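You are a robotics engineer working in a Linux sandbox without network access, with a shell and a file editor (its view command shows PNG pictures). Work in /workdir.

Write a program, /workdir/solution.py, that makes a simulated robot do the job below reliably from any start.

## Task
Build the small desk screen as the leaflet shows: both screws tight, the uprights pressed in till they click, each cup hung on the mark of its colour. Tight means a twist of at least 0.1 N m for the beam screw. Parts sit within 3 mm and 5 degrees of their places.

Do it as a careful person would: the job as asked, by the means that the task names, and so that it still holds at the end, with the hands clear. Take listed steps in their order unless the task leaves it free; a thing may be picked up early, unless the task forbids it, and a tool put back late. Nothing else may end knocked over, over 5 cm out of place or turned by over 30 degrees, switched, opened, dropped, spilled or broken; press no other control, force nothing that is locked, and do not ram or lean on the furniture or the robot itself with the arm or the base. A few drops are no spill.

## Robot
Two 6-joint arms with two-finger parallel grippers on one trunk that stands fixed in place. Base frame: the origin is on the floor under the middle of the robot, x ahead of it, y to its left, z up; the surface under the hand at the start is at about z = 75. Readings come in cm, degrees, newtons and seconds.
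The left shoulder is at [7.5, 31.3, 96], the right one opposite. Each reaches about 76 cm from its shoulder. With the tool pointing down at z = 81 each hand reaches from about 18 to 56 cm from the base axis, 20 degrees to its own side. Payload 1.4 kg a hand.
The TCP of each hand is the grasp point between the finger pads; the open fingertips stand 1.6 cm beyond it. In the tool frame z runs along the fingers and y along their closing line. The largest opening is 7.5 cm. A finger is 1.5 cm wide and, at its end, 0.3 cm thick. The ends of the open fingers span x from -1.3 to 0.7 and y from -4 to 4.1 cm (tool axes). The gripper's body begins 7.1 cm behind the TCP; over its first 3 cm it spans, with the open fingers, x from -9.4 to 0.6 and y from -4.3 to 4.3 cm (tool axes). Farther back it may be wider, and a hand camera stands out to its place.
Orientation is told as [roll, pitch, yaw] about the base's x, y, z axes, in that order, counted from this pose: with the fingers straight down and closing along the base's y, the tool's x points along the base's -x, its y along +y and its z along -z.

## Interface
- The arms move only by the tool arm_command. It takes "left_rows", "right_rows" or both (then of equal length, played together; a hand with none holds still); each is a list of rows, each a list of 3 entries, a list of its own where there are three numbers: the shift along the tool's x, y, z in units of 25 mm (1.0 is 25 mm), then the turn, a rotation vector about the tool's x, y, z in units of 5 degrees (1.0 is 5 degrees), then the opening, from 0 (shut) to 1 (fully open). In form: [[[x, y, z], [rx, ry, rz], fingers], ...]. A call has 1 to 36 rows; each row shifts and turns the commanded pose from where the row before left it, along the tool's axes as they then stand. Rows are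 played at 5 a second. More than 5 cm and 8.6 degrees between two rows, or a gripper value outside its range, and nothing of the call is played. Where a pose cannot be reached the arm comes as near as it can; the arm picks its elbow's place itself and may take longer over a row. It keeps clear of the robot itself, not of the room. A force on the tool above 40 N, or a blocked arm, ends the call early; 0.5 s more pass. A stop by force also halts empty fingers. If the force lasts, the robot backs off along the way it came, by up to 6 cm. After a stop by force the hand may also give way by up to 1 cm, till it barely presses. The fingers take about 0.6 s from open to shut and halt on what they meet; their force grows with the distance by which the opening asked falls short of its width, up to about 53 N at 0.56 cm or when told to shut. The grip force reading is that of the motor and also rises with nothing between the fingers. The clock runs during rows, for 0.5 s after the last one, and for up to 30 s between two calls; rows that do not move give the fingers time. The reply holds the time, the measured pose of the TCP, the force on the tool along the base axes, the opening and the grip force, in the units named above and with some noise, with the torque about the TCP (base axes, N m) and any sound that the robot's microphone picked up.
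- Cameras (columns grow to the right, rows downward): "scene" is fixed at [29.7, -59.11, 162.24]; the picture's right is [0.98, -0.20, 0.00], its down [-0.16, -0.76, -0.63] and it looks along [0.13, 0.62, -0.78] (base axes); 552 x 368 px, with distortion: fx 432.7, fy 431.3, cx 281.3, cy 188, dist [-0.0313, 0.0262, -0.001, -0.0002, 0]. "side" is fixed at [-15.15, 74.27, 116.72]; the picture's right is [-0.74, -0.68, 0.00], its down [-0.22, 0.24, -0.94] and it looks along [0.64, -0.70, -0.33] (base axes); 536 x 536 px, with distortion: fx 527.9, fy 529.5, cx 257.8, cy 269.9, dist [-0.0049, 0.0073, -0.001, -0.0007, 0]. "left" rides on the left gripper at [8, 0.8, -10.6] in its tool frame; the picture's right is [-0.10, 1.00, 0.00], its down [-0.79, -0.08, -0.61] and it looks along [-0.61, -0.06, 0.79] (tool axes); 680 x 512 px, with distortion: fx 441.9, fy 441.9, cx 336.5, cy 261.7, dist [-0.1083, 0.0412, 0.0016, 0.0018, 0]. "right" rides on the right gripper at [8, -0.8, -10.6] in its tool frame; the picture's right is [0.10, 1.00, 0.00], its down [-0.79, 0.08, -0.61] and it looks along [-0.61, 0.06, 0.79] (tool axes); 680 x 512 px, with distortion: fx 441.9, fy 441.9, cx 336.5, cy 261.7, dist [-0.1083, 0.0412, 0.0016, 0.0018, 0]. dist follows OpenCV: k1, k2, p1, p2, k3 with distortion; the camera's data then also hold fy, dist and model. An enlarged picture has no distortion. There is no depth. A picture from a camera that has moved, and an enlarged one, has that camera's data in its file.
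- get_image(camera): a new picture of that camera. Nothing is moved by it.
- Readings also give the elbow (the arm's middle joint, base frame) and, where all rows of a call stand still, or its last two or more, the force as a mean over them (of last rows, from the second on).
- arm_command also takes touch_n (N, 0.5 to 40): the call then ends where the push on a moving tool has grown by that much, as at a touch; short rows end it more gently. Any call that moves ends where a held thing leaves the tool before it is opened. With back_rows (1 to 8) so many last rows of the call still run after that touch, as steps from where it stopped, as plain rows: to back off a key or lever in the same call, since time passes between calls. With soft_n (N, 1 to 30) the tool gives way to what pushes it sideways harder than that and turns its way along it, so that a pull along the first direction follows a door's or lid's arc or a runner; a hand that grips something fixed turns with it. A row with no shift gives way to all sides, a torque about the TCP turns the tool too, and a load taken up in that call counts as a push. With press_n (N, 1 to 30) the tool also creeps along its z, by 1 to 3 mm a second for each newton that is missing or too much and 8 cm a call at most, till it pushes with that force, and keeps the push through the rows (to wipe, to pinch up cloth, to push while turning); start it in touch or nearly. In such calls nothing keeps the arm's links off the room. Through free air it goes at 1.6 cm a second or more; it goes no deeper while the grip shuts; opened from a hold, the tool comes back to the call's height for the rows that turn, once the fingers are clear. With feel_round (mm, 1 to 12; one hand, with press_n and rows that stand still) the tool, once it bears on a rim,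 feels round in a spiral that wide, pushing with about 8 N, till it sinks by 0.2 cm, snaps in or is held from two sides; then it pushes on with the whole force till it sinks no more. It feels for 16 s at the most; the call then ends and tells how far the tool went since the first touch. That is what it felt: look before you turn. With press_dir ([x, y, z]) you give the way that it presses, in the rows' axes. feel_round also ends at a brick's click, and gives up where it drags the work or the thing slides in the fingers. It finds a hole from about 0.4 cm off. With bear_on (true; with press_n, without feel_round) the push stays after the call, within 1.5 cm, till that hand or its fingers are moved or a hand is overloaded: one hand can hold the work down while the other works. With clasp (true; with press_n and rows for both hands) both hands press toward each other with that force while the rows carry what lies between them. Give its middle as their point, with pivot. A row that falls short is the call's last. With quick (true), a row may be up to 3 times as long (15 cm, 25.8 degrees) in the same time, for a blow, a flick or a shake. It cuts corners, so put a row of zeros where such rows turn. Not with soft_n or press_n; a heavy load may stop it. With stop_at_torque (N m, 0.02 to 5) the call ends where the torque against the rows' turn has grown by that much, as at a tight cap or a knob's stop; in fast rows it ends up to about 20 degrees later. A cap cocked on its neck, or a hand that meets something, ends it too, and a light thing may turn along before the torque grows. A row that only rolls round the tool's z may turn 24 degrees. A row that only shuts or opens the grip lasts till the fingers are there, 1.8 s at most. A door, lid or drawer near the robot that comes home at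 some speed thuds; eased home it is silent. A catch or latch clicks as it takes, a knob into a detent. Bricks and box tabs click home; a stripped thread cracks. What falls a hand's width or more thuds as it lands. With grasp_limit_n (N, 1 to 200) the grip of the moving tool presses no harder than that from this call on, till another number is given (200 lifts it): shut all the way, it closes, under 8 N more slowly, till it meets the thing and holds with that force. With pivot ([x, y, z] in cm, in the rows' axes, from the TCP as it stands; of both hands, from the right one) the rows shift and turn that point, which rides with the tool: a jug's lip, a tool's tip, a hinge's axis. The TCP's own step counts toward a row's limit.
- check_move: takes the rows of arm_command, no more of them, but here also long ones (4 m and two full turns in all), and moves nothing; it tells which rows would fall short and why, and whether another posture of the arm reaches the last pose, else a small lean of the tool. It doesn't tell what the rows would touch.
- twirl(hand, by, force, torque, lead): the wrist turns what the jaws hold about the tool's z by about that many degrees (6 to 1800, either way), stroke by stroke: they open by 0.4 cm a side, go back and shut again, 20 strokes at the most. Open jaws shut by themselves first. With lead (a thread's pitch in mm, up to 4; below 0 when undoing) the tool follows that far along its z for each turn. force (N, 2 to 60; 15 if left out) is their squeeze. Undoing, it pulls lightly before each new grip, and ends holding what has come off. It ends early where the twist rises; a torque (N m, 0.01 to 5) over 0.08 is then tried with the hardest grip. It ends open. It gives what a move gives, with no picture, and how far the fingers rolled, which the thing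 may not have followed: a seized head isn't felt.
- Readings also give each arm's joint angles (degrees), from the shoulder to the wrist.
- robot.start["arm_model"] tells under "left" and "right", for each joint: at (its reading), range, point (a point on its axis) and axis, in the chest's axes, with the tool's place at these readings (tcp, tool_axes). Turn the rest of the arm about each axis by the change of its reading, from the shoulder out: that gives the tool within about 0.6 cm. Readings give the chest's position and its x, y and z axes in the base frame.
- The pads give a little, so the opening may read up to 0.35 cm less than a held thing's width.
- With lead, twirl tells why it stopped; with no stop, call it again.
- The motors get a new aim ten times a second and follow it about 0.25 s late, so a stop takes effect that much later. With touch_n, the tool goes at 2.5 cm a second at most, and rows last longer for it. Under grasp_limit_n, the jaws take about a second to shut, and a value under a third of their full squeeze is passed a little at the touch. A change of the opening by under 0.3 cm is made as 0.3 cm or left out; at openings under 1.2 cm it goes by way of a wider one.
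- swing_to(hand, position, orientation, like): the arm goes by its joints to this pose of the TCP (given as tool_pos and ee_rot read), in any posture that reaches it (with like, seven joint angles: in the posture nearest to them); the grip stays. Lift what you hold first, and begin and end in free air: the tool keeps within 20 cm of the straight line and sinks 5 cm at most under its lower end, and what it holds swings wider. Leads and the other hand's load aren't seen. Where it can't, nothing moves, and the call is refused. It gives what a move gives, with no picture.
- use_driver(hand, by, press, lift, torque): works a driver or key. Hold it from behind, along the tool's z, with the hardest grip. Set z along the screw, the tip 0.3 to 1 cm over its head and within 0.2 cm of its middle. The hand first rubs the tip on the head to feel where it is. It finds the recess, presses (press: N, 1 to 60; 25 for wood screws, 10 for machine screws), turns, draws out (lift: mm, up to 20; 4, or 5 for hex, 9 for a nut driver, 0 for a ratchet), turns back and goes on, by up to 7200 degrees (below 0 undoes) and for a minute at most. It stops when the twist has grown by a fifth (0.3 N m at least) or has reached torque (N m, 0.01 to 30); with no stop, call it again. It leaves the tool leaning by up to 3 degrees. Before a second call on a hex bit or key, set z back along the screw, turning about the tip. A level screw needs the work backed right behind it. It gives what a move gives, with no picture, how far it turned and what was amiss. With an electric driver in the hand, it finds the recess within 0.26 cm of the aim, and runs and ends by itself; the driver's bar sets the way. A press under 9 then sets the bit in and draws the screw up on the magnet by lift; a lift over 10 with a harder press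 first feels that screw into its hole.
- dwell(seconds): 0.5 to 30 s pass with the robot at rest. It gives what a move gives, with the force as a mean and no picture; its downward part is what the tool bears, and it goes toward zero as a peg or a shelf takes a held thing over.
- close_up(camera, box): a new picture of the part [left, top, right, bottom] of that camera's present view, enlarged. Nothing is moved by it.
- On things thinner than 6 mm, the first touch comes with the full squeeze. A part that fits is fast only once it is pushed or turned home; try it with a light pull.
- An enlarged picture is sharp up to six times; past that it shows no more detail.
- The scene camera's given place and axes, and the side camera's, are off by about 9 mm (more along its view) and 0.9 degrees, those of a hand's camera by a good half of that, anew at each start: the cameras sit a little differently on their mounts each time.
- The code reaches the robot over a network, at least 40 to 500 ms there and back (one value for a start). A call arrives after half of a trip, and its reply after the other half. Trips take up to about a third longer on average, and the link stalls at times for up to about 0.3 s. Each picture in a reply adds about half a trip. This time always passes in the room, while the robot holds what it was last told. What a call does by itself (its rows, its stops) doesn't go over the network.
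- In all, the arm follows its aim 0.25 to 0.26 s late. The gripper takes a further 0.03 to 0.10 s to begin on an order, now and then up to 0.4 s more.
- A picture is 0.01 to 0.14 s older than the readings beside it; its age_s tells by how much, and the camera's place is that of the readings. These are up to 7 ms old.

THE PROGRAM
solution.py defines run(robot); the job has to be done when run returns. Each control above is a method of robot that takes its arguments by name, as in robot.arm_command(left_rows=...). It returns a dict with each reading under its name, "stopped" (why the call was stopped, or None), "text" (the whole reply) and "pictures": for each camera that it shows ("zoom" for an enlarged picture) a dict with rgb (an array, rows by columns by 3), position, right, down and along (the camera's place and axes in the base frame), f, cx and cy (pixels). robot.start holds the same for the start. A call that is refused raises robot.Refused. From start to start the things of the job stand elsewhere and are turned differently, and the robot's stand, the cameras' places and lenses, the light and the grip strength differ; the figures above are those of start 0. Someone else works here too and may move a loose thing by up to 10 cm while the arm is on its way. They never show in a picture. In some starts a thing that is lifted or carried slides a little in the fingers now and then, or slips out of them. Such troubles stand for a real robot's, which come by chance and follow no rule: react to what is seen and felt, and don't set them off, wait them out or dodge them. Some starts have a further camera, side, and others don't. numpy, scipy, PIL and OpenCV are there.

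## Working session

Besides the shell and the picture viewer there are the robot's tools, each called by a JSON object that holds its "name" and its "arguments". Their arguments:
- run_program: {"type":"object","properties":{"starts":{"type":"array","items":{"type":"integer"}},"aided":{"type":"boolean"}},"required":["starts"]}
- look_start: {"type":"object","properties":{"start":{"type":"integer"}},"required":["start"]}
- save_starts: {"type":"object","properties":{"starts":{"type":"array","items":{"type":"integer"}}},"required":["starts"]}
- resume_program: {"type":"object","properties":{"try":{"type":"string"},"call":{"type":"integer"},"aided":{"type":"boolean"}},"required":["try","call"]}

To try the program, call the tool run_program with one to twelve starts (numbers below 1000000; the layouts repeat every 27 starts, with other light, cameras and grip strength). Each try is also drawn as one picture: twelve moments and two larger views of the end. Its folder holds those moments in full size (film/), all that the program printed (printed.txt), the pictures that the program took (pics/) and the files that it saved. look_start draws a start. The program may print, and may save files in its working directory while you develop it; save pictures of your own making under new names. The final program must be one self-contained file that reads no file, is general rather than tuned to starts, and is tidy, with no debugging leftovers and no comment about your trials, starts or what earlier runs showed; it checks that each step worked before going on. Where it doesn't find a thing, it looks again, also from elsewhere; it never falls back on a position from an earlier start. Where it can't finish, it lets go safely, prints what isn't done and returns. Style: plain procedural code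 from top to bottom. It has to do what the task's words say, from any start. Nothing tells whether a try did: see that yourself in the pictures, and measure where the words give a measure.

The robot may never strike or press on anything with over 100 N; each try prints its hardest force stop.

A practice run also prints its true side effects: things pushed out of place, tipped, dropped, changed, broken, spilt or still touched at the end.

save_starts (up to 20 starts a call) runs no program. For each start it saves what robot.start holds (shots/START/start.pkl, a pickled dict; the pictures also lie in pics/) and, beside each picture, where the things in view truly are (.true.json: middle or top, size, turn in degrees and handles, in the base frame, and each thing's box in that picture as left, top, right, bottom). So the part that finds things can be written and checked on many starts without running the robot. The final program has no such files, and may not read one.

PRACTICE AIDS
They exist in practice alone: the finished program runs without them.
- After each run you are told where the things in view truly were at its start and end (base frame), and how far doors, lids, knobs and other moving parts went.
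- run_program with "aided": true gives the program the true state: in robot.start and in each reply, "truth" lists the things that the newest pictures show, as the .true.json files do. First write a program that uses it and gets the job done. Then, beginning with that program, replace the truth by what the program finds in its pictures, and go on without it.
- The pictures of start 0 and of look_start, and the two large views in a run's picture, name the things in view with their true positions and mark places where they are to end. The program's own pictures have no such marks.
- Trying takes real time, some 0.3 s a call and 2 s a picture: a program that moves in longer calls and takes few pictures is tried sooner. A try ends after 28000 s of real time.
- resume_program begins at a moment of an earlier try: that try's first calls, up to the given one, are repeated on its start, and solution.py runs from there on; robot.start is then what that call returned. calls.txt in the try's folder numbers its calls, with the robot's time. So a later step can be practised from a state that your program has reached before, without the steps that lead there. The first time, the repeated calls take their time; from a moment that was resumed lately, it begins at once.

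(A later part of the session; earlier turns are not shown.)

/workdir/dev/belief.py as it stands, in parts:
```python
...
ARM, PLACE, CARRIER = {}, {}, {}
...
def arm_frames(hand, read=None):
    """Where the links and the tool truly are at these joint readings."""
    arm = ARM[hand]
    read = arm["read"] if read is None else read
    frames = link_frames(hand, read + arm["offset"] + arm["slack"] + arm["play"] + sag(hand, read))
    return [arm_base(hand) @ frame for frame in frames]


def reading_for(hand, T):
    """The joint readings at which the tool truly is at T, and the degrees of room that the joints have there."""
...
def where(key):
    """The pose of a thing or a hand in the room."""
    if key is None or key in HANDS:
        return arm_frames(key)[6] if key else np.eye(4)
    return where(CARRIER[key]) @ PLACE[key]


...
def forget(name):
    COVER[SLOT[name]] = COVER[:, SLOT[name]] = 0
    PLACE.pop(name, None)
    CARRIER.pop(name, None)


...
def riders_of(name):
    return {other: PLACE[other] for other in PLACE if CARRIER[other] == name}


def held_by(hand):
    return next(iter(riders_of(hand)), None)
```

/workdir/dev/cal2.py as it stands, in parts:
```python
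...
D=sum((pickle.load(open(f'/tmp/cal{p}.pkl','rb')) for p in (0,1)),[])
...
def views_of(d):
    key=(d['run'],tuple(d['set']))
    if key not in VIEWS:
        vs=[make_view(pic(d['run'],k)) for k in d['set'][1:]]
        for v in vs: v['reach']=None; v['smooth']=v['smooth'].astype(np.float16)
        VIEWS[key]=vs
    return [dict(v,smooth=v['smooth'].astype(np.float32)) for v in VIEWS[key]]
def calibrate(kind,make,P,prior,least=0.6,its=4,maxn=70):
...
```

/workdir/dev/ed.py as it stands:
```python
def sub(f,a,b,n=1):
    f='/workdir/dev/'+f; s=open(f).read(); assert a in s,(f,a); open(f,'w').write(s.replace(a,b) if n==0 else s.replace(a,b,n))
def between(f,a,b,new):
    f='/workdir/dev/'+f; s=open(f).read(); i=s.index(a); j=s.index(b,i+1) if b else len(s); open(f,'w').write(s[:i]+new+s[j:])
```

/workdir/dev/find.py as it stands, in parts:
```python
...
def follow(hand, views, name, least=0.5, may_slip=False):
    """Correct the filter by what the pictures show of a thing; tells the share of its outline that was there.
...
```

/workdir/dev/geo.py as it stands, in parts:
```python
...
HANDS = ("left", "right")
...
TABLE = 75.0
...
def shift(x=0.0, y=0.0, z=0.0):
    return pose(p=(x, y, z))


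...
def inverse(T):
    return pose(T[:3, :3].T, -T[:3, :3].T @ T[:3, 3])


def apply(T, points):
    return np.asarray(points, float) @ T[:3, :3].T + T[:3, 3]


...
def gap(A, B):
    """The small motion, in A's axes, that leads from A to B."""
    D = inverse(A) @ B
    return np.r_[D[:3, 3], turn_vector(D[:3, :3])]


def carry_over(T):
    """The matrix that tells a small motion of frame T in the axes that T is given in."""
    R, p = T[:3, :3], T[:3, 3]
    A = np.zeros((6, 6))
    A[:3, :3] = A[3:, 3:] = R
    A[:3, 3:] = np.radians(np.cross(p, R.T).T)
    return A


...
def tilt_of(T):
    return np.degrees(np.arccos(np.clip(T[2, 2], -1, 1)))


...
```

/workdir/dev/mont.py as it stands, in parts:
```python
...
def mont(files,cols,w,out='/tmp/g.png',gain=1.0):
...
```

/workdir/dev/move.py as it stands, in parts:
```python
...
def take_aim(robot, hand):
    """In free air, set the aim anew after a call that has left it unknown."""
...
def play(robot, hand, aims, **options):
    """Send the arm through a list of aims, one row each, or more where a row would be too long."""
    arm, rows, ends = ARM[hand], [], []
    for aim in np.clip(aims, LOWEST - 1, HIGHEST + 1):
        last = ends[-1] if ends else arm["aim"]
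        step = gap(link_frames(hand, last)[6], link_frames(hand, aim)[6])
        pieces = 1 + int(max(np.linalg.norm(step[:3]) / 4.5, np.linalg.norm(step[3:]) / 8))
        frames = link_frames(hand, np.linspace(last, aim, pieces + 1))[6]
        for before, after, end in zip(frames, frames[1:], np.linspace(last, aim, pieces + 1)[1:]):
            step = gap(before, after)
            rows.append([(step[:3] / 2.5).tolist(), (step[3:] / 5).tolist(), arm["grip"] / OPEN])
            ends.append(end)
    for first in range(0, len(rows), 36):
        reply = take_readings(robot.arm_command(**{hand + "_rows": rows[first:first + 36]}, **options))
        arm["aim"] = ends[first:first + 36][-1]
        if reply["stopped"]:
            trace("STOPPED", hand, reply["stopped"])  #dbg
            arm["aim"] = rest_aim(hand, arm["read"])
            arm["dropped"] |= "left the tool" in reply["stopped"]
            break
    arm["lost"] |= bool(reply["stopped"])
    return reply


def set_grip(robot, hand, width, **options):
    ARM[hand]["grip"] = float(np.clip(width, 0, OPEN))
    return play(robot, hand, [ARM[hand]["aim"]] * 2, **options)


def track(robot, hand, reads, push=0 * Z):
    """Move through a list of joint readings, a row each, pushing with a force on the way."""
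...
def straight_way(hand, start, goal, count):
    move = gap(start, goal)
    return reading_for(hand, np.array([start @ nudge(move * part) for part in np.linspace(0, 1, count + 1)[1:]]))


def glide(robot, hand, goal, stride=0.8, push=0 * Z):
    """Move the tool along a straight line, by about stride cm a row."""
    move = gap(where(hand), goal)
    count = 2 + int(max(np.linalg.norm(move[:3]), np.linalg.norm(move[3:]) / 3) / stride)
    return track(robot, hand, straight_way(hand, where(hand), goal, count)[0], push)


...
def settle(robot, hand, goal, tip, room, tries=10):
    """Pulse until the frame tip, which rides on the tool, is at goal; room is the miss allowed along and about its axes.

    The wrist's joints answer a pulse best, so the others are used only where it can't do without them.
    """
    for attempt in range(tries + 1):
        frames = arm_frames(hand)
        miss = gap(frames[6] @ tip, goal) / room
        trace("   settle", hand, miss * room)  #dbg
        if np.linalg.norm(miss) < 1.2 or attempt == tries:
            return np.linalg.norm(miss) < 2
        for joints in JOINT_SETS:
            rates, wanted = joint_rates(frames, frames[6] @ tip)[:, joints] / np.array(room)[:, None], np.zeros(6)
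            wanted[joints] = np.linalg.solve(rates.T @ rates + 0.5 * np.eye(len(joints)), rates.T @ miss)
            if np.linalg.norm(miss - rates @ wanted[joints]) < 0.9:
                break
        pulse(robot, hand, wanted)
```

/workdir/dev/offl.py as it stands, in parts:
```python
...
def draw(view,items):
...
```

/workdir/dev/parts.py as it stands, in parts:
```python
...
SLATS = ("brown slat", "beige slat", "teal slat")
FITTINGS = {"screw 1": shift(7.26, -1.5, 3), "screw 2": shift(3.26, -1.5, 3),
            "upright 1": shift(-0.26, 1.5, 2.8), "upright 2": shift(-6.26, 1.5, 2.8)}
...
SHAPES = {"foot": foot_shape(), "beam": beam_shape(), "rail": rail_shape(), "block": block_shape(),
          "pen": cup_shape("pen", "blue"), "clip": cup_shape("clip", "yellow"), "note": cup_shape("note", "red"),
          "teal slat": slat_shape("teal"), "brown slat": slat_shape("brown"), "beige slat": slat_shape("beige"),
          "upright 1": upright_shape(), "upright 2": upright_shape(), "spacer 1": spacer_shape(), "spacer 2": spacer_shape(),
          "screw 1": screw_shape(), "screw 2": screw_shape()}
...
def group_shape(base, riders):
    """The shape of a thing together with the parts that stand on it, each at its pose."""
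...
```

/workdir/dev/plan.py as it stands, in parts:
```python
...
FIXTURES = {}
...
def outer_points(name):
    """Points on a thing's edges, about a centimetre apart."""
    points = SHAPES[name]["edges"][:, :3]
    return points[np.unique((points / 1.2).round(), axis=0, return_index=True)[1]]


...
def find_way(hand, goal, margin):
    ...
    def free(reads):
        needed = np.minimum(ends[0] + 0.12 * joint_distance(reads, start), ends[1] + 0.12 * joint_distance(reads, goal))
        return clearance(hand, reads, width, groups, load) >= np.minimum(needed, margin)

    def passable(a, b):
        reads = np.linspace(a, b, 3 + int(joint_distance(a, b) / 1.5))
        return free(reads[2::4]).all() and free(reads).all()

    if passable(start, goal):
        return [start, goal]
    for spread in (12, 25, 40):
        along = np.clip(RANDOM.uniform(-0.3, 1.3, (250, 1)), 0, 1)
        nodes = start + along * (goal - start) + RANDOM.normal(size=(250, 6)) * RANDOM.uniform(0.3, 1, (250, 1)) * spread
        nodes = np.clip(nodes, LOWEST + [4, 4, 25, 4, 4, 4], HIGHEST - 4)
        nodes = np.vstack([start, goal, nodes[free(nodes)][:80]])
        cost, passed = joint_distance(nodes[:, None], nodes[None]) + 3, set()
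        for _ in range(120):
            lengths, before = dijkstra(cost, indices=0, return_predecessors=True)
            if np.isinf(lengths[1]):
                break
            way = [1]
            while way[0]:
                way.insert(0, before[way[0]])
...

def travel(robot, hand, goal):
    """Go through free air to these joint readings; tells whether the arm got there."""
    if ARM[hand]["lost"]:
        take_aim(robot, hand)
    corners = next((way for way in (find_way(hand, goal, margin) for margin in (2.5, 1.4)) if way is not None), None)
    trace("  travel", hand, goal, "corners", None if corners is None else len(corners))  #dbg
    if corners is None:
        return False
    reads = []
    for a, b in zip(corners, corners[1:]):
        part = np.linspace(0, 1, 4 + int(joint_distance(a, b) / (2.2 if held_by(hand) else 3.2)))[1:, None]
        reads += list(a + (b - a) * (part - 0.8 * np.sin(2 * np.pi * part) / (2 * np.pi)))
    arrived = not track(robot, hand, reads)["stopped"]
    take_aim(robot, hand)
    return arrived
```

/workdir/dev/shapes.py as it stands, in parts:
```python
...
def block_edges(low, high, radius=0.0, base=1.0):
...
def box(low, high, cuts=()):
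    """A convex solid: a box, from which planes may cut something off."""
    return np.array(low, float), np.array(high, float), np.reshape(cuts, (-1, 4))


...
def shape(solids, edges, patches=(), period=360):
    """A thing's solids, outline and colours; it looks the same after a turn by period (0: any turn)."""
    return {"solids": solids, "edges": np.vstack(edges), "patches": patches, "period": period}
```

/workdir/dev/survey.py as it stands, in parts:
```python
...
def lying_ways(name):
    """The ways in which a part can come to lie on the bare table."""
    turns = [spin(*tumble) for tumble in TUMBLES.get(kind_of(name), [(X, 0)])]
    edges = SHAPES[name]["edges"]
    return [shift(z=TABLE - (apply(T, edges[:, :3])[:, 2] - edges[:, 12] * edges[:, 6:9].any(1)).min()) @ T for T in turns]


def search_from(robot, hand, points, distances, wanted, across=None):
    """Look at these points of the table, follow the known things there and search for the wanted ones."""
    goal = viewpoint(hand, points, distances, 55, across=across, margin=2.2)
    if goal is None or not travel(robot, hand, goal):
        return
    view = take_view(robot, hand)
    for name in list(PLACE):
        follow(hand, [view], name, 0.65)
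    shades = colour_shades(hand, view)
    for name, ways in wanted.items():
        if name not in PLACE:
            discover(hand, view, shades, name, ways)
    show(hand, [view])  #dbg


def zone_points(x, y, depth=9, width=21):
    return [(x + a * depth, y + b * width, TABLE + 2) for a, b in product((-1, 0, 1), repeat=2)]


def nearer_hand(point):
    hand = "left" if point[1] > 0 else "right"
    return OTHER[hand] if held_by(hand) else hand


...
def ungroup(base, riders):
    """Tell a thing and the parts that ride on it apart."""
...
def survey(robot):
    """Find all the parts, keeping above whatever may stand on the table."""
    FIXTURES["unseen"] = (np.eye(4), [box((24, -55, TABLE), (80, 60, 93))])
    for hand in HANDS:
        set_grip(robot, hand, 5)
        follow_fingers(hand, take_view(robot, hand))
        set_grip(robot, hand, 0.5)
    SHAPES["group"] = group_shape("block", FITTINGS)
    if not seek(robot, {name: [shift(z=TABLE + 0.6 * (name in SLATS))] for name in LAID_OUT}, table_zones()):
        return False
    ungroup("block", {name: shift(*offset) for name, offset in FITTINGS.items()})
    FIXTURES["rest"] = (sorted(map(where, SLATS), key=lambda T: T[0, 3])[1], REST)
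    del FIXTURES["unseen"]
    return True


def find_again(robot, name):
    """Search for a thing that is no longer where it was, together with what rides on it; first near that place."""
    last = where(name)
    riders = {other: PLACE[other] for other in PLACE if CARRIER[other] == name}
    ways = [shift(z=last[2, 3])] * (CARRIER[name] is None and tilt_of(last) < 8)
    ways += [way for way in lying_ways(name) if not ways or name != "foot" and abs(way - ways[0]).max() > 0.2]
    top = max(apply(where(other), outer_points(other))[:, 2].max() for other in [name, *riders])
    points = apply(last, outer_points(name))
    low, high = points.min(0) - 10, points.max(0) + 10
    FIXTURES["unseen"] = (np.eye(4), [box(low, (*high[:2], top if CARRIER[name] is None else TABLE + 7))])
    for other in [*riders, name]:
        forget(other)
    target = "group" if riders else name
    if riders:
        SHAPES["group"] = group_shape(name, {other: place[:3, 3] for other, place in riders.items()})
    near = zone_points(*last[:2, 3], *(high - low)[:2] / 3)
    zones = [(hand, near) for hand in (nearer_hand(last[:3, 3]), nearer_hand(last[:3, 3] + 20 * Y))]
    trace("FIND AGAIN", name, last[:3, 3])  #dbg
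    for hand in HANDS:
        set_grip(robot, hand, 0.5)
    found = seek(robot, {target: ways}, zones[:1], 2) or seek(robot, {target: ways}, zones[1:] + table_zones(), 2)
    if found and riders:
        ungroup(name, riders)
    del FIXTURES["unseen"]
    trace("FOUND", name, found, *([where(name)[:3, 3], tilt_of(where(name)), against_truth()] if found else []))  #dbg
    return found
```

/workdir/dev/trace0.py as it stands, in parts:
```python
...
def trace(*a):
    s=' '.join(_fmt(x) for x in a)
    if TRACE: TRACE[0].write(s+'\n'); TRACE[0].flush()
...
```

```bash
cd /workdir/runs; sed -n '205,226p' 035_start2/trace.txt | cut -c1-200; echo ....; sed -n '2195,2235p' 035_start5/trace.txt | grep -v "follow\|pulse" | cut -c1-200; echo ....; sed -n '2425,2450p' 035_start5/trace.txt | grep -v "follow\|pulse" | cut -c1-200; grep -n "would meet" 035_start5/trace.txt | awk -F: '{print int($1/100)}' | uniq -c
```

```text
  is there beam 0.98
  track right 5 miss [-0.02 -0.30 0.01 0.34 0.27 -0.10]
   follow right clip 147 0.90 3.12 [0.09 0.10 0.06 0.14 -0.02 -0.07] 
   follow right pen 7 1.00 0.01 [-0.00 -0.00 -0.00 -0.00 -0.00 0.00] REJECT
   follow right rail 161 0.98 0.35 [0.02 -0.00 -0.01 0.02 -0.04 0.00] 
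   follow right beam 160 1.00 0.25 [-0.03 0.01 -0.00 0.01 0.00 0.02] 
  SHOW 40 right 1 t 108.10
  is there beam 1.00
  track right 4 miss [0.10 -0.38 0.16 0.35 0.21 -0.17]
   settle right [0.05 -0.15 0.32 0.16 0.14 0.01]
    pulse right [0.00 0.45 0.00 -0.45 -0.41 0.22] got [0.00 0.53 -0.06 -0.30 -0.38 0.16] thr [1.00 0.94 1.00 1.15 1.04 1.06]
   settle right [-0.03 -0.16 0.03 0.29 -0.14 0.05]
    pulse right [0.00 0.00 0.00 -0.37 -0.03 0.04] got [0.13 0.04 -0.01 -0.12 -0.11 0.04] thr [1.00 1.00 1.00 1.30 0.96 1.07]
   settle right [-0.01 -0.12 0.02 0.18 -0.21 0.13]
REPLY 44 arm_command stopped in row 1 (right hand): the force on the tool passed its limit at 40 N (the readings are from after the stop); the commanded pose is now the measured one
STOPPED right stopped in row 1 (right hand): the force on the tool passed its limit at 40 N (the readings are from after the stop); the commanded pose is now the measured one
  gripped beam 3.99 4.00 [-0.03 -0.02 -0.13 0.07 0.10 -0.22]
  track right 5 miss [0.01 0.74 0.31 -0.64 -0.03 -0.01] beam [0.00 -0.25 -0.14 0.00 -0.16 0.01]
  track right 6 miss [-0.02 0.90 -0.09 -0.35 0.01 0.05] beam [0.00 -0.25 -0.15 0.01 -0.16 0.01]
   follow right beam 136 0.98 0.18 [-0.04 0.05 -0.01 0.11 -0.05 0.01] 
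  SHOW 48 right 1 t 121.30
  in hand beam [-0.06 0.07 -0.14 0.19 -0.16 -0.22] 3.99
....
  SHOW 1224 left 1 t 1823.80
  is there brown slat 0.94
  track left 7 miss [0.27 -1.12 -0.37 0.95 0.22 0.10]
   settle left [-0.18 0.29 0.76 -0.53 0.13 0.02]
   settle left [-0.19 0.34 0.78 -0.60 0.14 -0.01]
   settle left [-0.19 0.40 0.81 -0.66 0.15 -0.03]
   settle left [-0.18 0.44 0.81 -0.64 0.15 -0.13]
   settle left [-0.20 0.46 0.83 -0.63 -0.09 -0.25]
   settle left [-0.26 0.60 0.87 -0.74 -0.27 -0.29]
   settle left [-0.28 0.54 0.89 -0.53 -0.30 -0.20]
   settle left [-0.26 0.56 0.87 -0.52 -0.31 -0.20]
   settle left [-0.25 0.64 0.87 -0.59 -0.29 -0.33]
   settle left [-0.26 0.54 0.89 -0.35 -0.33 -0.57]
   settle left [-0.22 0.57 0.90 -0.41 -0.34 -0.76]
  gripped brown slat 0.80 1.20 [0.27 -0.44 -0.95 -0.02 0.43 0.65]
  track left 5 miss [0.09 0.26 -0.42 0.27 -0.02 -0.03] brown slat [0.00 -0.20 -0.11 0.10 -0.27 0.01]
  track left 6 miss [0.02 0.56 -0.70 0.19 -0.00 -0.05] brown slat [0.00 -0.20 -0.12 0.10 -0.27 0.01]
  SHOW 1240 left 1 t 1843.70
  in hand brown slat [-0.13 0.42 -0.93 2.89 -0.45 0.53] 0.80
  travel left [-49.52 34.46 57.97 91.01 22.64 -94.38] corners 4
REPLY 1242 arm_command left hand out of reach, approached as far as the arm can: row 18 (row 18: joint 4 at its end (1 is at the shoulder); short by 0.8 cm and 4.0 degrees)
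  track left 63 miss [19.84 -7.55 15.74 -3.80 -15.74 59.20] brown slat [0.00 -0.25 -0.16 0.10 0.08 0.00]
  viewpoint right [37.26 2.46 96.88] 16 [25.97 -26.59 111.77] 1.57 0.90
  travel right [-19.27 6.71 130.28 69.84 72.57 -46.76] corners 2
  track right 16 miss [0.09 0.51 0.06 -0.15 -0.87 -0.23]
....
   settle left [19.13 20.31 14.39 41.60 -117.45 58.62]
   settle left [21.42 17.91 12.00 36.46 -116.31 59.67]
   settle left [24.24 15.80 10.41 30.11 -116.09 58.75]
   settle left [26.77 12.85 8.67 23.94 -115.28 57.93]
  SHOW 1317 left 1 t 1963.00
  watch left brown slat 0.51 [8.46 12.26 41.88 -23.94 115.28 -57.93] sd [0.15 0.08 0.19 0.32 0.72 0.22]
  SHOW 1318 right 1 t 1963.00
  watch right brown slat 0.00 [8.48 12.26 41.88 -23.91 115.30 -57.98] sd [0.15 0.09 0.19 0.32 0.72 0.22]
   settle left [26.80 12.86 8.62 23.91 -115.30 57.98]
REPLY 1319 arm_command left hand out of reach, approached as far as the arm can: row 1 (row 1: the arm would meet the other arm; short by 0.6 cm and 1.0 degrees)
   settle left [27.43 12.15 8.31 21.73 -115.29 57.62]
REPLY 1320 arm_command left hand out of reach, approached as far as the arm can: row 1 (row 1: the arm would meet the other arm; short by 2.2 cm and 5.0 degrees)
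     14 24
      5 25
     23 26
     29 27
     29 28
     30 29
     29 30
     29 31
     29 32
     29 33
     30 34
     30 35
     28 36
     30 37
      3 38
```

```bash
cd /workdir/runs; sed -n '2010,2060p' 035_start4/trace.txt | grep -v "follow\|pulse" | cut -c1-200; echo ....; sed -n '1255,1285p' 035_start6/trace.txt | grep -v "follow\|pulse" | cut -c1-200; echo ....; sed -n '2800,2900p' 035_start1/trace.txt | grep -v "follow\|pulse\|settle" | cut -c1-200
```

```text
   settle left [0.09 0.01 0.03 -1.16 -0.34 6.14]
   settle left [0.08 -0.00 0.04 -1.18 -0.31 6.14]
  SHOW 1000 left 2 t 1729.80
  watch left screw 2 0.84 [0.02 -0.04 2.20 1.12 0.35 -6.32] sd [0.02 0.01 0.02 0.26 0.28 3.67]
  SHOW 1002 right 2 t 1729.80
  watch right screw 2 0.87 [0.03 -0.04 2.20 1.11 0.34 -6.31] sd [0.02 0.02 0.02 0.27 0.28 3.67]
   dip 0.20 [0.02 -0.04 2.20 1.12 0.34 -6.29]
   dip 0.60 [0.01 -0.04 2.20 1.11 0.34 -6.28]
   dip 1.00 [0.00 -0.04 2.20 1.12 0.34 -6.27]
   dip 1.50 [-0.01 -0.03 2.19 1.14 0.34 -6.25]
   dip 2.00 [-0.02 -0.03 2.19 1.14 0.34 -6.24]
  SHOW 1009 left 2 t 1740.80
  watch left screw 2 0.85 [0.00 -0.03 2.20 1.12 0.36 -6.33] sd [0.02 0.01 0.02 0.26 0.28 3.67]
  SHOW 1011 right 2 t 1740.80
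  watch right screw 2 0.83 [0.00 -0.04 2.20 1.11 0.34 -6.32] sd [0.02 0.02 0.02 0.26 0.28 3.67]
ENTER screw 2 5 True [0.00 -0.04 2.20 1.11 0.34 -6.32]
PUT screw 2 False ((screw 2 [-0.64 -0.67 0.14] -0.00 4))
  track left 7 miss [0.04 0.36 0.47 -0.48 -0.02 -0.07] screw 2 [0.00 -0.29 -0.15 0.12 0.13 0.02]
  travel left [-41.61 60.05 128.97 -84.85 -22.99 -87.08] corners 4
  track left 54 miss [1.52 -4.61 -2.03 0.17 2.18 -3.23] screw 2 [0.00 -0.37 -0.22 -0.92 -0.01 -0.16]
  SHOW 1017 left 1 t 1764.00
REPLY 1018 arm_command stopped in row 26 (left hand): the force on the tool passed its limit at 40 N (the readings are from after the stop); the commanded pose is now the measured one
STOPPED left stopped in row 26 (left hand): the force on the tool passed its limit at 40 N (the readings are from after the stop); the commanded pose is now the measured one
  track left 25 miss [1.80 -9.95 -2.55 3.80 0.48 -1.02] screw 2 [0.00 -0.39 -0.23 -0.92 -0.01 -0.16]
REPLY 1020 arm_command heard: thud
  track left 15 miss [0.01 0.80 0.45 -0.11 -0.01 -0.20]
  SHOW 1022 left 1 t 1778.50
  is there screw 2 0.00
  viewpoint right [46.20 -9.31 75.81] 109 [37.98 -19.66 94.60] 1.65 1.00
  travel right [-5.38 32.09 124.63 25.72 42.76 -90.20] corners 2
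....
   settle left [0.11 0.05 -0.05 -2.09 -0.78 1.16]
   settle left [0.12 0.04 -0.02 -2.11 -0.82 1.17]
   settle left [0.11 0.02 -0.02 -2.19 -0.78 1.13]
   settle left [-0.09 0.08 -0.03 -2.14 -0.29 1.04]
   settle left [-0.04 0.02 -0.03 -2.38 -0.34 1.03]
  track left 9 miss [0.01 0.16 0.13 -0.22 0.09 1.49]
  track left 9 miss [0.10 -0.01 -0.08 0.06 0.21 1.00]
STROKE h -0.01 ((80.40 64.00)) w 0.90 [0.27 0.22] head [0.25 0.08 1.64]
  track left 12 miss [-0.05 0.00 -0.06 0.04 -0.43 -0.70]
  SHOW 732 left 2 t 1277.90
   settle left [0.07 0.07 -0.01 -2.17 -0.68 1.34]
   settle left [-0.01 0.00 -0.01 -2.40 -0.48 1.51]
REPLY 735 arm_command stopped in row 2 (left hand): the force on the tool passed its limit at 40 N (the readings are from after the stop); the commanded pose is now the measured one
STOPPED left stopped in row 2 (left hand): the force on the tool passed its limit at 40 N (the readings are from after the stop); the commanded pose is now the measured one
STROKE h 0.00 ((80.40 64.00)) w 0.00 [] head [0.67 0.12 2.50]
  track left 6 miss [0.02 -0.01 -0.01 -0.04 -0.41 -0.70]
  SHOW 741 left 2 t 1289.20
....
  SHOW 1478 right 2 t 2310.90
  watch right brown slat 0.89 [-0.06 0.05 14.82 -0.60 0.34 0.04] sd [0.03 0.03 0.03 0.32 0.12 0.09]
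  SHOW 1480 left 3 t 2310.90
  watch left brown slat 0.78 [-0.05 0.07 14.81 -0.44 0.42 0.01] sd [0.02 0.03 0.02 0.26 0.06 0.08]
   dip 0.20 [-0.06 0.07 14.13 -0.39 -0.52 -0.08]
   dip 0.60 [-0.06 0.08 13.70 -0.35 -1.11 -0.11]
   dip 1.00 [-0.07 0.09 13.47 -0.33 -1.44 -0.12]
   dip 1.50 [-0.03 0.11 13.23 -0.26 -1.89 -0.16]
   dip 2.00 [0.07 0.13 12.42 -0.14 -3.17 -0.18]
  SHOW 1488 right 2 t 2320.10
  watch right brown slat 0.81 [0.08 0.19 12.40 -0.02 -3.30 -0.42] sd [0.04 0.03 0.04 0.28 0.12 0.09]
  SHOW 1490 left 3 t 2320.10
  watch left brown slat 0.68 [0.13 0.19 12.38 0.12 -3.66 -0.28] sd [0.02 0.02 0.02 0.23 0.06 0.08]
ENTER brown slat 0 True [0.13 0.19 12.38 0.12 -3.66 -0.28]
CHECKPOINT entered_brown slat call 1492 t 2320.10 cpu 233.42
  track right 7 miss [-0.03 1.00 -0.32 1.26 -0.35 -0.26] brown slat [0.00 -0.30 -0.21 -0.14 0.06 -0.02]
LOWER [0.39 0.13 10.29 0.33 -1.82 -0.41]
  track right 7 miss [-0.04 0.75 0.17 1.23 0.22 -0.28] brown slat [0.00 -0.29 -0.21 -0.13 0.07 -0.02]
LOWER [0.64 0.03 8.11 0.05 -2.05 -0.29]
  track right 7 miss [-0.02 0.22 -0.57 2.57 0.23 -0.27] brown slat [0.00 -0.29 -0.20 -0.13 0.07 -0.02]
LOWER [0.90 -0.01 6.57 -0.14 -2.26 -0.24]
  track right 7 miss [-0.07 -0.94 -2.31 4.91 0.39 -0.34] brown slat [0.00 -0.29 -0.21 -0.14 0.07 -0.02]
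LOWER [0.89 -0.08 6.51 -0.34 -1.81 -0.24]
  track right 7 miss [-0.06 -0.89 -2.00 4.69 0.80 -1.45] brown slat [0.00 -0.29 -0.21 -0.14 0.08 -0.02]
LOWER [0.95 -0.31 6.37 -1.08 -1.96 -1.16]
  track right 7 miss [-0.06 -0.94 -2.33 5.07 0.85 -1.45] brown slat [0.00 -0.29 -0.21 -0.14 0.08 -0.02]
LOWER [0.93 -0.33 6.40 -1.13 -1.96 -1.14]
  track right 7 miss [-0.03 -0.95 -2.29 5.02 0.85 -1.22] brown slat [0.00 -0.29 -0.21 -0.14 0.08 -0.02]
LOWER [0.93 -0.31 6.41 -1.05 -1.94 -0.92]
  track right 7 miss [-0.06 -1.04 -1.86 4.60 1.05 -1.48] brown slat [0.00 -0.29 -0.21 -0.14 0.08 -0.02]
LOWER [0.97 -0.40 6.32 -1.33 -1.89 -1.10]
  track right 7 miss [-0.05 -1.11 -2.02 4.81 1.10 -1.53] brown slat [0.00 -0.29 -0.21 -0.14 0.08 -0.02]
LOWER [0.97 -0.42 6.33 -1.39 -1.88 -1.13]
  track right 7 miss [-0.05 -1.17 -1.88 4.65 1.11 -1.62] brown slat [0.00 -0.29 -0.21 -0.14 0.08 -0.02]
LOWER [0.96 -0.43 6.34 -1.44 -1.81 -1.21]
  track right 7 miss [-0.06 -1.16 -1.93 4.68 1.10 -1.65] brown slat [0.00 -0.29 -0.21 -0.14 0.08 -0.02]
LOWER [0.95 -0.43 6.36 -1.44 -1.80 -1.24]
  track right 7 miss [-0.03 -1.20 -1.74 4.52 1.14 -1.65] brown slat [0.00 -0.29 -0.21 -0.14 0.08 -0.03]
LOWER [0.97 -0.45 6.32 -1.48 -1.79 -1.23]
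  track right 7 miss [-0.20 -1.18 -1.88 4.67 1.20 -1.73] brown slat [0.00 -0.29 -0.21 -0.14 0.08 -0.03]
LOWER [0.97 -0.46 6.34 -1.56 -1.84 -1.30]
  track right 7 miss [0.00 -1.19 -1.86 4.64 1.22 -1.75] brown slat [0.00 -0.29 -0.21 -0.14 0.08 -0.03]
LOWER [0.97 -0.47 6.35 -1.59 -1.83 -1.30]
  track right 7 miss [-0.09 -1.20 -1.75 4.56 1.25 -1.74] brown slat [0.00 -0.29 -0.21 -0.14 0.09 -0.03]
LOWER [0.99 -0.48 6.32 -1.61 -1.84 -1.29]
  track right 8 miss [-0.02 -1.24 -1.77 4.60 1.33 -1.75] brown slat [0.00 -0.29 -0.21 -0.14 0.09 -0.03]
LOWER [1.00 -0.51 6.33 -1.69 -1.83 -1.27]
  SHOW 1509 right 2 t 2366.00
  watch right brown slat 0.00 [0.85 -0.42 6.44 -1.72 -1.53 -1.44] sd [0.04 0.02 0.04 0.25 0.13 0.13]
  SHOW 1511 left 3 t 2366.00
  watch left brown slat 0.00 [0.85 -0.42 6.44 -1.71 -1.52 -1.43] sd [0.04 0.03 0.05 0.26 0.14 0.14]
  travel left [35.00 0.00 105.00 65.00 0.00 0.00] corners 2
  track left 17 miss [-0.21 0.31 0.20 -0.21 -0.02 0.30]
REPLY 1518 arm_command heard: thud
  track right 11 miss [0.03 0.39 0.66 -1.00 -0.11 0.05]
  travel right [-35.00 0.00 105.00 65.00 0.00 0.00] corners 2
  track right 23 miss [0.03 0.10 0.42 -0.60 0.12 0.08]
  viewpoint left [37.63 0.19 84.79] 75 [27.07 31.32 109.30] -0.05 1.00
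  travel left [27.29 1.21 144.08 63.75 -71.38 81.02] corners 2
  track left 19 miss [0.12 0.27 0.33 -0.87 0.68 0.25]
```

```bash
cd /workdir/dev; cat ed.py; python3 - <<'EOF'
import ed
# ---- survey.py
ed.sub('survey.py','''    for name in list(PLACE):
        follow(hand, [view], name, 0.65)
''','''    for name in riders_of(None):
        follow(hand, [view], name, 0.65)
''')
ed.sub('survey.py','''ungroup("block", {name: shift(*offset) for name, offset in FITTINGS.items()})''','''ungroup("block", FITTINGS)''')
ed.between('survey.py','def find_again','    trace("FIND AGAIN"','''def find_again(robot, name):
    """Search for a thing that is no longer where it was, together with what rides on it; first near that place."""
    last, riders, ways = where(name), riders_of(name), lying_ways(name)
    if CARRIER[name] is None and tilt_of(last) < 8 and name != "foot":
        ways = [shift(z=last[2, 3])] + [way for way in ways if abs(way - shift(z=last[2, 3])).max() > 0.2]
    top = max(apply(where(other), outer_points(other))[:, 2].max() for other in [name, *riders])
    points = apply(last, outer_points(name))
    low, high = points.min(0) - 10, points.max(0) + 10
    FIXTURES["unseen"] = (np.eye(4), [box((*low[:2], TABLE), (*high[:2], top if CARRIER[name] is None else TABLE + 7))])
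    for other in [*riders, name]:
        forget(other)
    target = "group" if riders else name
    SHAPES["group"] = group_shape(name, riders)
    near = zone_points(*last[:2, 3], *(high - low)[:2] / 3)
    zones = [(hand, near) for hand in (nearer_hand(last[:3, 3]), nearer_hand(last[:3, 3] + 20 * Y))]
''')
ed.sub('survey.py','''    for hand in HANDS:
        set_grip(robot, hand, 0.5)
    found''','''    for hand in HANDS:
        if not held_by(hand):
            set_grip(robot, hand, 0.5)
    found''')
EOF
sed -n '/^def find_again/,$p' survey.py
```

```text
def sub(f,a,b,n=1):
    f='/workdir/dev/'+f; s=open(f).read(); assert a in s,(f,a); open(f,'w').write(s.replace(a,b) if n==0 else s.replace(a,b,n))
def between(f,a,b,new):
    f='/workdir/dev/'+f; s=open(f).read(); i=s.index(a); j=s.index(b,i+1) if b else len(s); open(f,'w').write(s[:i]+new+s[j:])
def find_again(robot, name):
    """Search for a thing that is no longer where it was, together with what rides on it; first near that place."""
    last, riders, ways = where(name), riders_of(name), lying_ways(name)
    if CARRIER[name] is None and tilt_of(last) < 8 and name != "foot":
        ways = [shift(z=last[2, 3])] + [way for way in ways if abs(way - shift(z=last[2, 3])).max() > 0.2]
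    top = max(apply(where(other), outer_points(other))[:, 2].max() for other in [name, *riders])
    points = apply(last, outer_points(name))
    low, high = points.min(0) - 10, points.max(0) + 10
    FIXTURES["unseen"] = (np.eye(4), [box((*low[:2], TABLE), (*high[:2], top if CARRIER[name] is None else TABLE + 7))])
    for other in [*riders, name]:
        forget(other)
    target = "group" if riders else name
    SHAPES["group"] = group_shape(name, riders)
    near = zone_points(*last[:2, 3], *(high - low)[:2] / 3)
    zones = [(hand, near) for hand in (nearer_hand(last[:3, 3]), nearer_hand(last[:3, 3] + 20 * Y))]
    trace("FIND AGAIN", name, last[:3, 3])  #dbg
    for hand in HANDS:
        if not held_by(hand):
            set_grip(robot, hand, 0.5)
    found = seek(robot, {target: ways}, zones[:1], 2) or seek(robot, {target: ways}, zones[1:] + table_zones(), 2)
    if found and riders:
        ungroup(name, riders)
    del FIXTURES["unseen"]
    trace("FOUND", name, found, *([where(name)[:3, 3], tilt_of(where(name)), against_truth()] if found else []))  #dbg
    return found
```

```bash
cd /workdir/dev; python3 - <<'EOF'
import ed
# ---- move.py
ed.sub('move.py','''        arm["aim"] = ends[first:first + 36][-1]
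        if reply["stopped"]:''','''        arm["aim"] = ends[first:first + 36][-1]
        reply["stopped"] = reply["stopped"] or "out of reach" * ("out of reach" in reply["text"])
        if reply["stopped"]:''')
ed.sub('move.py','''    """Move the tool along a straight line, by about stride cm a row."""
    move = gap(where(hand), goal)
    count = 2 + int(max(np.linalg.norm(move[:3]), np.linalg.norm(move[3:]) / 3) / stride)
    return track(robot, hand, straight_way(hand, where(hand), goal, count)[0], push)
''','''    """Move the tool along a straight line, by about stride cm a row and as far as the joints allow."""
    reads, room = straight_way(hand, where(hand), goal, 2 + int(pose_distance(where(hand), goal) / stride))
    count = np.cumprod(room > min(reading_for(hand, where(hand))[1], 0) - 0.3).sum()
    trace("GLIDE CUT", hand, count, len(reads)) if count < len(reads) else 0  #dbg
    if count:
        track(robot, hand, reads[:count], push)
''')
ed.sub('move.py','''        if np.linalg.norm(miss) < 1.2 or attempt == tries:
            return np.linalg.norm(miss) < 2
''','''        if np.linalg.norm(miss) < 1.2 or attempt == tries or np.linalg.norm((miss * room)[:3]) > 3:
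            break
''')
ed.sub('geo.py','''def carry_over(T):''','''def pose_distance(A, B):
    """The larger of the shift between two poses and a third of the degrees between them."""
    move = gap(A, B)
    return max(np.linalg.norm(move[:3]), np.linalg.norm(move[3:]) / 3)


def carry_over(T):''')
# ---- plan.py
ed.sub('plan.py','''    if passable(start, goal):
        return [start, goal]
    for spread in (12, 25, 40):''','''    if passable(start, goal):
        return [start, goal]
    exits = [shift(z=up) @ arm_frames(hand, read)[6] @ shift(z=-back) for read in (start, goal) for up in (0, 4, 9, 15) for back in (0, 4, 9)]
    exits, room = reading_for(hand, np.array(exits))
    for spread in (12, 25, 40):''')
ed.sub('plan.py','''        nodes = np.vstack([start, goal, nodes[free(nodes)][:80]])''','''        nodes = np.vstack([exits[room > 1], nodes])
        nodes = np.vstack([start, goal, nodes[free(nodes)][:95]])''')
ed.between('plan.py','def travel(','    corners = next','''def travel(robot, hand, goal):
    """Go through free air to these joint readings; tells whether the arm got there."""
    if ARM[hand]["lost"]:
        take_aim(robot, hand)
''')
open('/workdir/dev/plan.py','a').write('''

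def travel_to(robot, hand, tool):
    """Go through free air to this pose of the tool, if it is within reach."""
    goal, room = reading_for(hand, tool)
    trace("OUT OF REACH", hand, goal, room) if room < 0 else 0  #dbg
    return room > 0 and travel(robot, hand, goal)
''')
EOF
grep -n "glide(" *.py | grep -v "^t[0-9]\|^x[0-9]\|^s[0-9]" | head -40
```

```text
build.py:101:                    glide(robot, hand, shift(z=entry_of(name) + 2 - min(seat_miss(name)[2], entry_of(name))) @ where(hand), 0.4)
handle.py:42:    glide(robot, hand, way_out(hand, where(hand), ARM[hand]["width"], surroundings(hand)), 0.6)
handle.py:75:            glide(robot, hand, where(name) @ tool @ nudge(above * part))
handle.py:77:            glide(robot, hand, where(name) @ tool @ nudge(above))
handle.py:80:    glide(robot, hand, shift(z=0.15) @ where(name) @ tool, 0.5)
handle.py:126:    glide(robot, hand, shift(z=1.5) @ where(hand), 0.4)
handle.py:127:    glide(robot, hand, shift(z=lift - 1.5) @ where(hand), 0.6)
handle.py:152:    glide(robot, hand, tool_for(name, shift(z=-0.3) @ place), 0.4)
haul.py:79:        glide(robot, "right", goal @ tool, 0.7, force * heading)
mate.py:120:    glide(robot, hand, tool_for(name, shift(z=entry_of(name) + 0.5) @ seat_of(name)), 0.4)
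mate.py:146:        glide(robot, hand, tool_for(name, shift(z=max(now - 1.5, height - 0.1)) @ seat_of(name)), 0.3, -force * Z)
move.py:110:def glide(robot, hand, goal, stride=0.8, push=0 * Z):
screw.py:71:    glide(robot, hand, stroke_start(hand, name, head_height(robot, hand, name), LONG_STROKE[0]), 0.4)
screw.py:81:    glide(robot, hand, shift(z=3) @ where(hand), 0.6)
```

```bash
cd /workdir/dev; cat cal8.py; echo ------; cat cal2.py; echo ------; cat t24.py; echo -----; cat t19.py; echo ----; cat offl.py; ls -la /tmp/cal*.pkl
```

```text
import cal2
from cal2 import *
def slat(L,W,H,r,re):
    rows=block_edges((-L,-W,0),(L,W,H),r,0.6); ends=block_edges((-L,-W,0),(L,W,H),re,0.6)
    return shape([box((-L,-W+.05,0.05),(L,W-.05,H-.05))],[rows[abs(rows[:,3])>0.9],ends[abs(ends[:,3])<0.9]],[])
ds=[d for d in D if d['name'] in SLATS and d['count']>150]
for d in ds:
    eye=inverse(d['T'])[:3,3]; d['elev']=np.degrees(np.arctan2(eye[2]-2,abs(eye[1])))
print([(d['run'][-8:],d['tag'],d['name'][:4],round(d['elev']),d['count'],round(d['share'],2)) for d in ds if d['elev']<50])
side=[d for d in ds if d['elev']<50 and not (d['run']=='035_start5' and 'entered_beige' in d['tag'])]
for r in (0.1,0.25,0.35):
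  for H in (4.4,4.25):
    o=slat(16.68,0.6,H,r,r); sh=[]
    for d in side:
        v=views_of(d); full=[make_view(pic(d['run'],d['set'][1]))]; cov=np.diag([.2,.3,.3,2,1,1])**2
        T=search_pose(full[0],o,d['T'],cov,d['sol'],RANDOM)
        for _ in range(2): T,_,_,s,_=refine_pose(v,o,T,T,cov,d['sol'])
        sh.append(s); d[r,H]=T
    print(r,H,np.round(sh,2),np.mean(sh))
pickle.dump(side,open('/tmp/side.pkl','wb'))
------
from t19 import *
import sys,see
D=sum((pickle.load(open(f'/tmp/cal{p}.pkl','rb')) for p in (0,1)),[])
def vis(view,o,T,sol):
    rows=o['edges'].copy(); w=rows[:,13].copy(); rows[:,13]=np.arange(len(rows))+1; rows[:,13]*=10
    e=visible_edges(view,dict(o,edges=rows),T,sol); e0=visible_edges(view,o,T,sol)
    idx=np.round(e['weight']/(e0['weight']/np.maximum(1e-9,1))*0).astype(int)
    k=np.where(abs(e['weight']/10-np.round(e['weight']/10))<1e-6,1,0)
    return e0,e
def local_pts(rows,T):
    eye=inverse(T)[:3,3]; sight=eye-rows[:,:3]; distance=np.linalg.norm(sight,axis=1); sight/=distance[:,None]
    across=np.cross(rows[:,3:6],sight); first,second=(rows[:,6:9]*sight).sum(1),(rows[:,9:12]*sight).sum(1)
    rs=~rows[:,6:9].any(1); corner=unit(rows[:,6:9]+rows[:,9:12]); rim=rs|(np.minimum(first,second)<0)
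    out=unit(across)*np.where((across*corner).sum(1)<0,-1,1)[:,None]
    k=np.clip(rows[:,12]/(distance*np.linalg.norm(across,axis=1)+1e-6),-.9,.9)[:,None]
    out=np.sqrt(1-k**2)*out+k*np.cross(unit(across),rows[:,3:6])
    return rows[:,:3]+rows[:,12:13]*np.where(rim[:,None],out,corner)
from scipy.spatial import cKDTree
VIEWS={}
def views_of(d):
    key=(d['run'],tuple(d['set']))
    if key not in VIEWS:
        vs=[make_view(pic(d['run'],k)) for k in d['set'][1:]]
        for v in vs: v['reach']=None; v['smooth']=v['smooth'].astype(np.float16)
        VIEWS[key]=vs
    return [dict(v,smooth=v['smooth'].astype(np.float32)) for v in VIEWS[key]]
def calibrate(kind,make,P,prior,least=0.6,its=4,maxn=70):
    ds=[d for d in D if kind_of(d['name'])==kind or d['name']==kind]; ds=[d for d in ds if d['share']>least and d['count']>60]
    ds=sorted(ds,key=lambda d:-d['count']*(1+RANDOM.random()))[:maxn]
    keys=list(P); p0=np.array([P[k] for k in keys]); p=p0.copy(); sd=np.array([prior.get(k,0.06) for k in keys])
    for it in range(its):
        o=make(**dict(zip(keys,p))); rows=o['edges']; per=[]
        for j in range(len(keys)):
            for h in (1e-4,-1e-4):
                q=p.copy(); q[j]+=h; r=make(**dict(zip(keys,q)))['edges']
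                if len(r)==len(rows): break
            per.append((r,h))
        H=np.diag(1/sd**2); g=H@(p0-p); shares=[]; rms=[]
        for d in ds:
            views=views_of(d); cov=np.diag([.3,.3,.3,2,2,2])**2
            d['T'],_,_,share,c=refine_pose(views,o,d['T'],d['T'],cov,d['sol']); shares.append(share); d['share2']=share
            T=d['T']; L=local_pts(rows,T); tree=cKDTree(np.c_[L,0.01*rows[:,3:6]]); dL=np.array([(local_pts(r,T)-L)/h for r,h in per])
            A=[];b=[];w=[]
            for v in views:
                e=visible_edges(v,o,T,d['sol'])
                if len(e['local'])<4: continue
                t=measure_edges(v,e,T,3); idx=tree.query(np.c_[e['local'],0.01*e['tangent']])[1]
                A.append(np.c_[t[:,:6],np.einsum('nk,jnk->nj',t[:,:3],dL[:,idx])]); b.append(t[:,7]); w.append(t[:,8])
            A=np.vstack(A); b=np.concatenate(b); w=np.concatenate(w); rms.append(np.sqrt((w*b*b).sum()/w.sum()))
            M=A.T@(A*w[:,None]); v=A.T@(b*w); Mi=np.linalg.inv(M[:6,:6]+np.linalg.inv(cov))
            H+=M[6:,6:]-M[6:,:6]@Mi@M[:6,6:]; g+=v[6:]-M[6:,:6]@Mi@v[:6]
        print(kind,len(ds),'share',np.mean(shares).round(3),'rms',np.mean(rms).round(3))
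        p=p+np.linalg.solve(H,g)
    print({k:(round(a,3),round(b,3),round(c,3)) for k,a,b,c in zip(keys,p0.tolist(),p.tolist(),np.sqrt(np.diag(np.linalg.inv(H))).tolist())})
    return make(**dict(zip(keys,p))),ds
def sample(o,ds,n=4,key=None,zoom=True):
    ds=sorted(ds,key=key or (lambda d:RANDOM.random()))[:n]; ims=[]
    for d in ds:
        vs=views_of(d); print(d['run'],d['tag'],d['set'],d['name'],round(d.get('share2',0),2)); ims.append(draw(vs[-1 if zoom else 0],[(o,d['T'],d['sol'])]))
    mont.mont(ims,2,680)
if __name__=='__main__':
    for k in sorted({kind_of(d['name']) for d in D}):
        s=np.array([d['share'] for d in D if kind_of(d['name'])==k]); print(k,len(s),np.percentile(s,[5,25,50,75]))
------
from t19 import *
ims=[]
for run,tag in (('035_start5','done_brown slat'),('032_start0','done_brown slat'),('033_start0','done_beige slat'),('033_start0','done_teal slat'),('034_start0','done_teal slat')):
    try: n=cp(run,tag)
    except Exception: continue
    s=picsets(run,n)[-1]; hand=s[0]; nm=tag[5:]
    if n-s[-1]>3: continue
    views=[make_view(pic(run,k)) for k in s[1:]]
    for k in list(PLACE):
        if CARRIER[k]=='foot': believe(k,'foot',SEATS[k],[.05,.05,.03,.1,.1,.3] if k not in SLATS else [.1,.03,.03,.3,.05,.1])
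    loosen_arms(0.2); sl=[k for k in SLATS if CARRIER[k]=='foot']; keep={k:PLACE[k] for k in sl}
    for rep in range(2):
        for k in ['foot','beam',*UPRIGHTS]: follow(hand,views,k)
    Ci=inverse(camera_pose(hand))
    for k in sl:
        f=fit_thing(hand,views,k,np.diag([.2,.3,.2,2,.5,.5])**2); print(run,tag,k,f['share'],f['count'],gap(Ci@seat_of(k),f['pose']))
    ims+=[draw(v,[(SHAPES[k],Ci@seat_of(k),solids_in_view(hand,[k])) for k in sl]+[(SHAPES[k],Ci@where(k),solids_in_view(hand,[k])) for k in ['beam',*UPRIGHTS]]) for v in views[1:]]
mont.mont(ims[:6],2,680)
-----
from offl import *
import sys
def picsets(run,n):
    pm=picmap(run); sets=[]
    for k in [k for k in sorted(pm) if k<=n][-8:]:
        if 'zoom' not in pm[k]: sets.append([pm[k].split('_')[-1][:-5],k])
        elif sets: sets[-1].append(k)
    return sets[-2:]
def fitdraw(run,tag,which,names,free=1):
    n=cp(run,tag); s=picsets(run,n)[which]; hand=s[0]; views=[make_view(pic(run,k)) for k in s[1:]]; R=[]
    for nm in names:
        T0=inverse(camera_pose(hand))@where(nm); T=T0; sol=solids_in_view(hand,[nm]); cov=np.diag([.3,.3,.3,1.5,1.5,1.5])**2*free
        for _ in range(3): T,M,_,share,c=refine_pose(views,SHAPES[nm],T,T0,cov,sol)
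        print(nm,share,c,gap(T0,T)); R.append((SHAPES[nm],T,sol))
    return [draw(v,R) for v in views]
if __name__=='__main__':
    ims=fitdraw('035_start6','entered_spacer 1',0,['foot','spacer 1'])+fitdraw('035_start2','entered_spacer 1',0,['foot','spacer 1'])
    mont.mont(ims,2,680)
----
from devrun import *
import json,glob,mont
np.set_printoptions(precision=2,suppress=True,linewidth=190)
def picmap(run):
    calls=[int(l.split()[0]) for l in open(f'/workdir/runs/{run}/calls.txt') if 'get_image' in l or 'close_up' in l]
    fs=sorted((f for f in glob.glob(f'/workdir/runs/{run}/pics/*.json') if '/000_' not in f and 'true' not in f),key=lambda f:int(f.split('/')[-1].split('_')[0]))
    return dict(zip(calls[::-1],fs[::-1]))
def pic(run,n):
    f=picmap(run)[n]; p=json.load(open(f)); p['rgb']=cv2.imread(f[:-4]+'png')[...,::-1]; return p
def lastpics(run,call,k=4): return sorted(n for n in picmap(run) if n<=call)[-k:]
def cp(run,tag): restore(f'/workdir/runs/{run}/cp_{tag}.pkl'); return DEV['n']
def draw(view,items):
    im=view['smooth']; im=(255*(np.clip(im/np.percentile(im,99.5),0,1))**0.7).astype(np.uint8)[...,::-1].copy()
    for o,T,sol in items:
        e=visible_edges(view,o,T,sol,spacing=7)
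        if len(e['local'])==0: continue
        at,n,_,_=edge_pixels(view,e,T); off,there,_=find_edges(view,at,n,3)
        for p,q,o_,ok in zip(at,n,off,there):
            cv2.circle(im,(int(p[0]*8),int(p[1]*8)),7,(0,255,0) if ok else (0,0,255),-1,cv2.LINE_AA,3)
            if ok: r=p+q*o_*10; cv2.line(im,(int(p[0]*8),int(p[1]*8)),(int(r[0]*8),int(r[1]*8)),(0,255,255),1,cv2.LINE_AA,3)
    return im
-rw-r--r-- 1 agent agent 5430220 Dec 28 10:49 /tmp/cal0.pkl
-rw-r--r-- 1 agent agent 3995725 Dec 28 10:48 /tmp/cal1.pkl
```

```bash
cd /workdir/dev; cat > cal9.py <<'EOF'
import cal2
from cal2 import *
def slat(L,H,r):
    W=0.6
    return shape([box((-L,-W+.03,0.03),(L,W-.03,H-.03))],[block_edges((-L,-W,0),(L,W,H),r,0.6)],[])
for d in D:
    if d['name'] in SLATS:
        eye=inverse(d['T'])[:3,3]; d['elev']=np.degrees(np.arctan2(eye[2]-2,abs(eye[1])))
cal2.D[:]=[d for d in D if d['name'] in SLATS and d['elev']<50 and d['count']>150]
print(len(cal2.D))
o,ds=calibrate('slat',slat,dict(L=16.68,H=4.4,r=0.16),dict(L=.1,H=.1,r=.1),least=0.3)
for d in ds: print(d['run'],d['tag'],d['name'],round(d['elev']),d['count'],round(d['share2'],2))
ims=[]
for d in [d for d in ds if len(d['set'])>3][:3]:
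    vs=views_of(d); ims+=[draw(v,[(o,d['T'],d['sol'])]) for v in vs[1:3]]
mont.mont(ims,2,680)
EOF
time python3 cal9.py
```

```text
6
slat 5 share 0.645 rms 0.428
slat 5 share 0.647 rms 0.405
slat 5 share 0.642 rms 0.391
slat 5 share 0.648 rms 0.379
{'L': (16.68, 16.656, 0.063), 'H': (4.4, 4.405, 0.04), 'r': (0.16, 0.121, 0.035)}
035_start5 entered_beige slat beige slat 42 622 0.45
035_start5 done_brown slat brown slat 33 506 0.94
033_start0 entered_teal slat teal slat 42 244 0.62
033_start0 entered_beige slat beige slat 50 356 0.76
033_start0 fetched_beige slat beige slat 36 300 0.47
real	0m4.773s
user	0m4.483s
sys	0m0.302s
```

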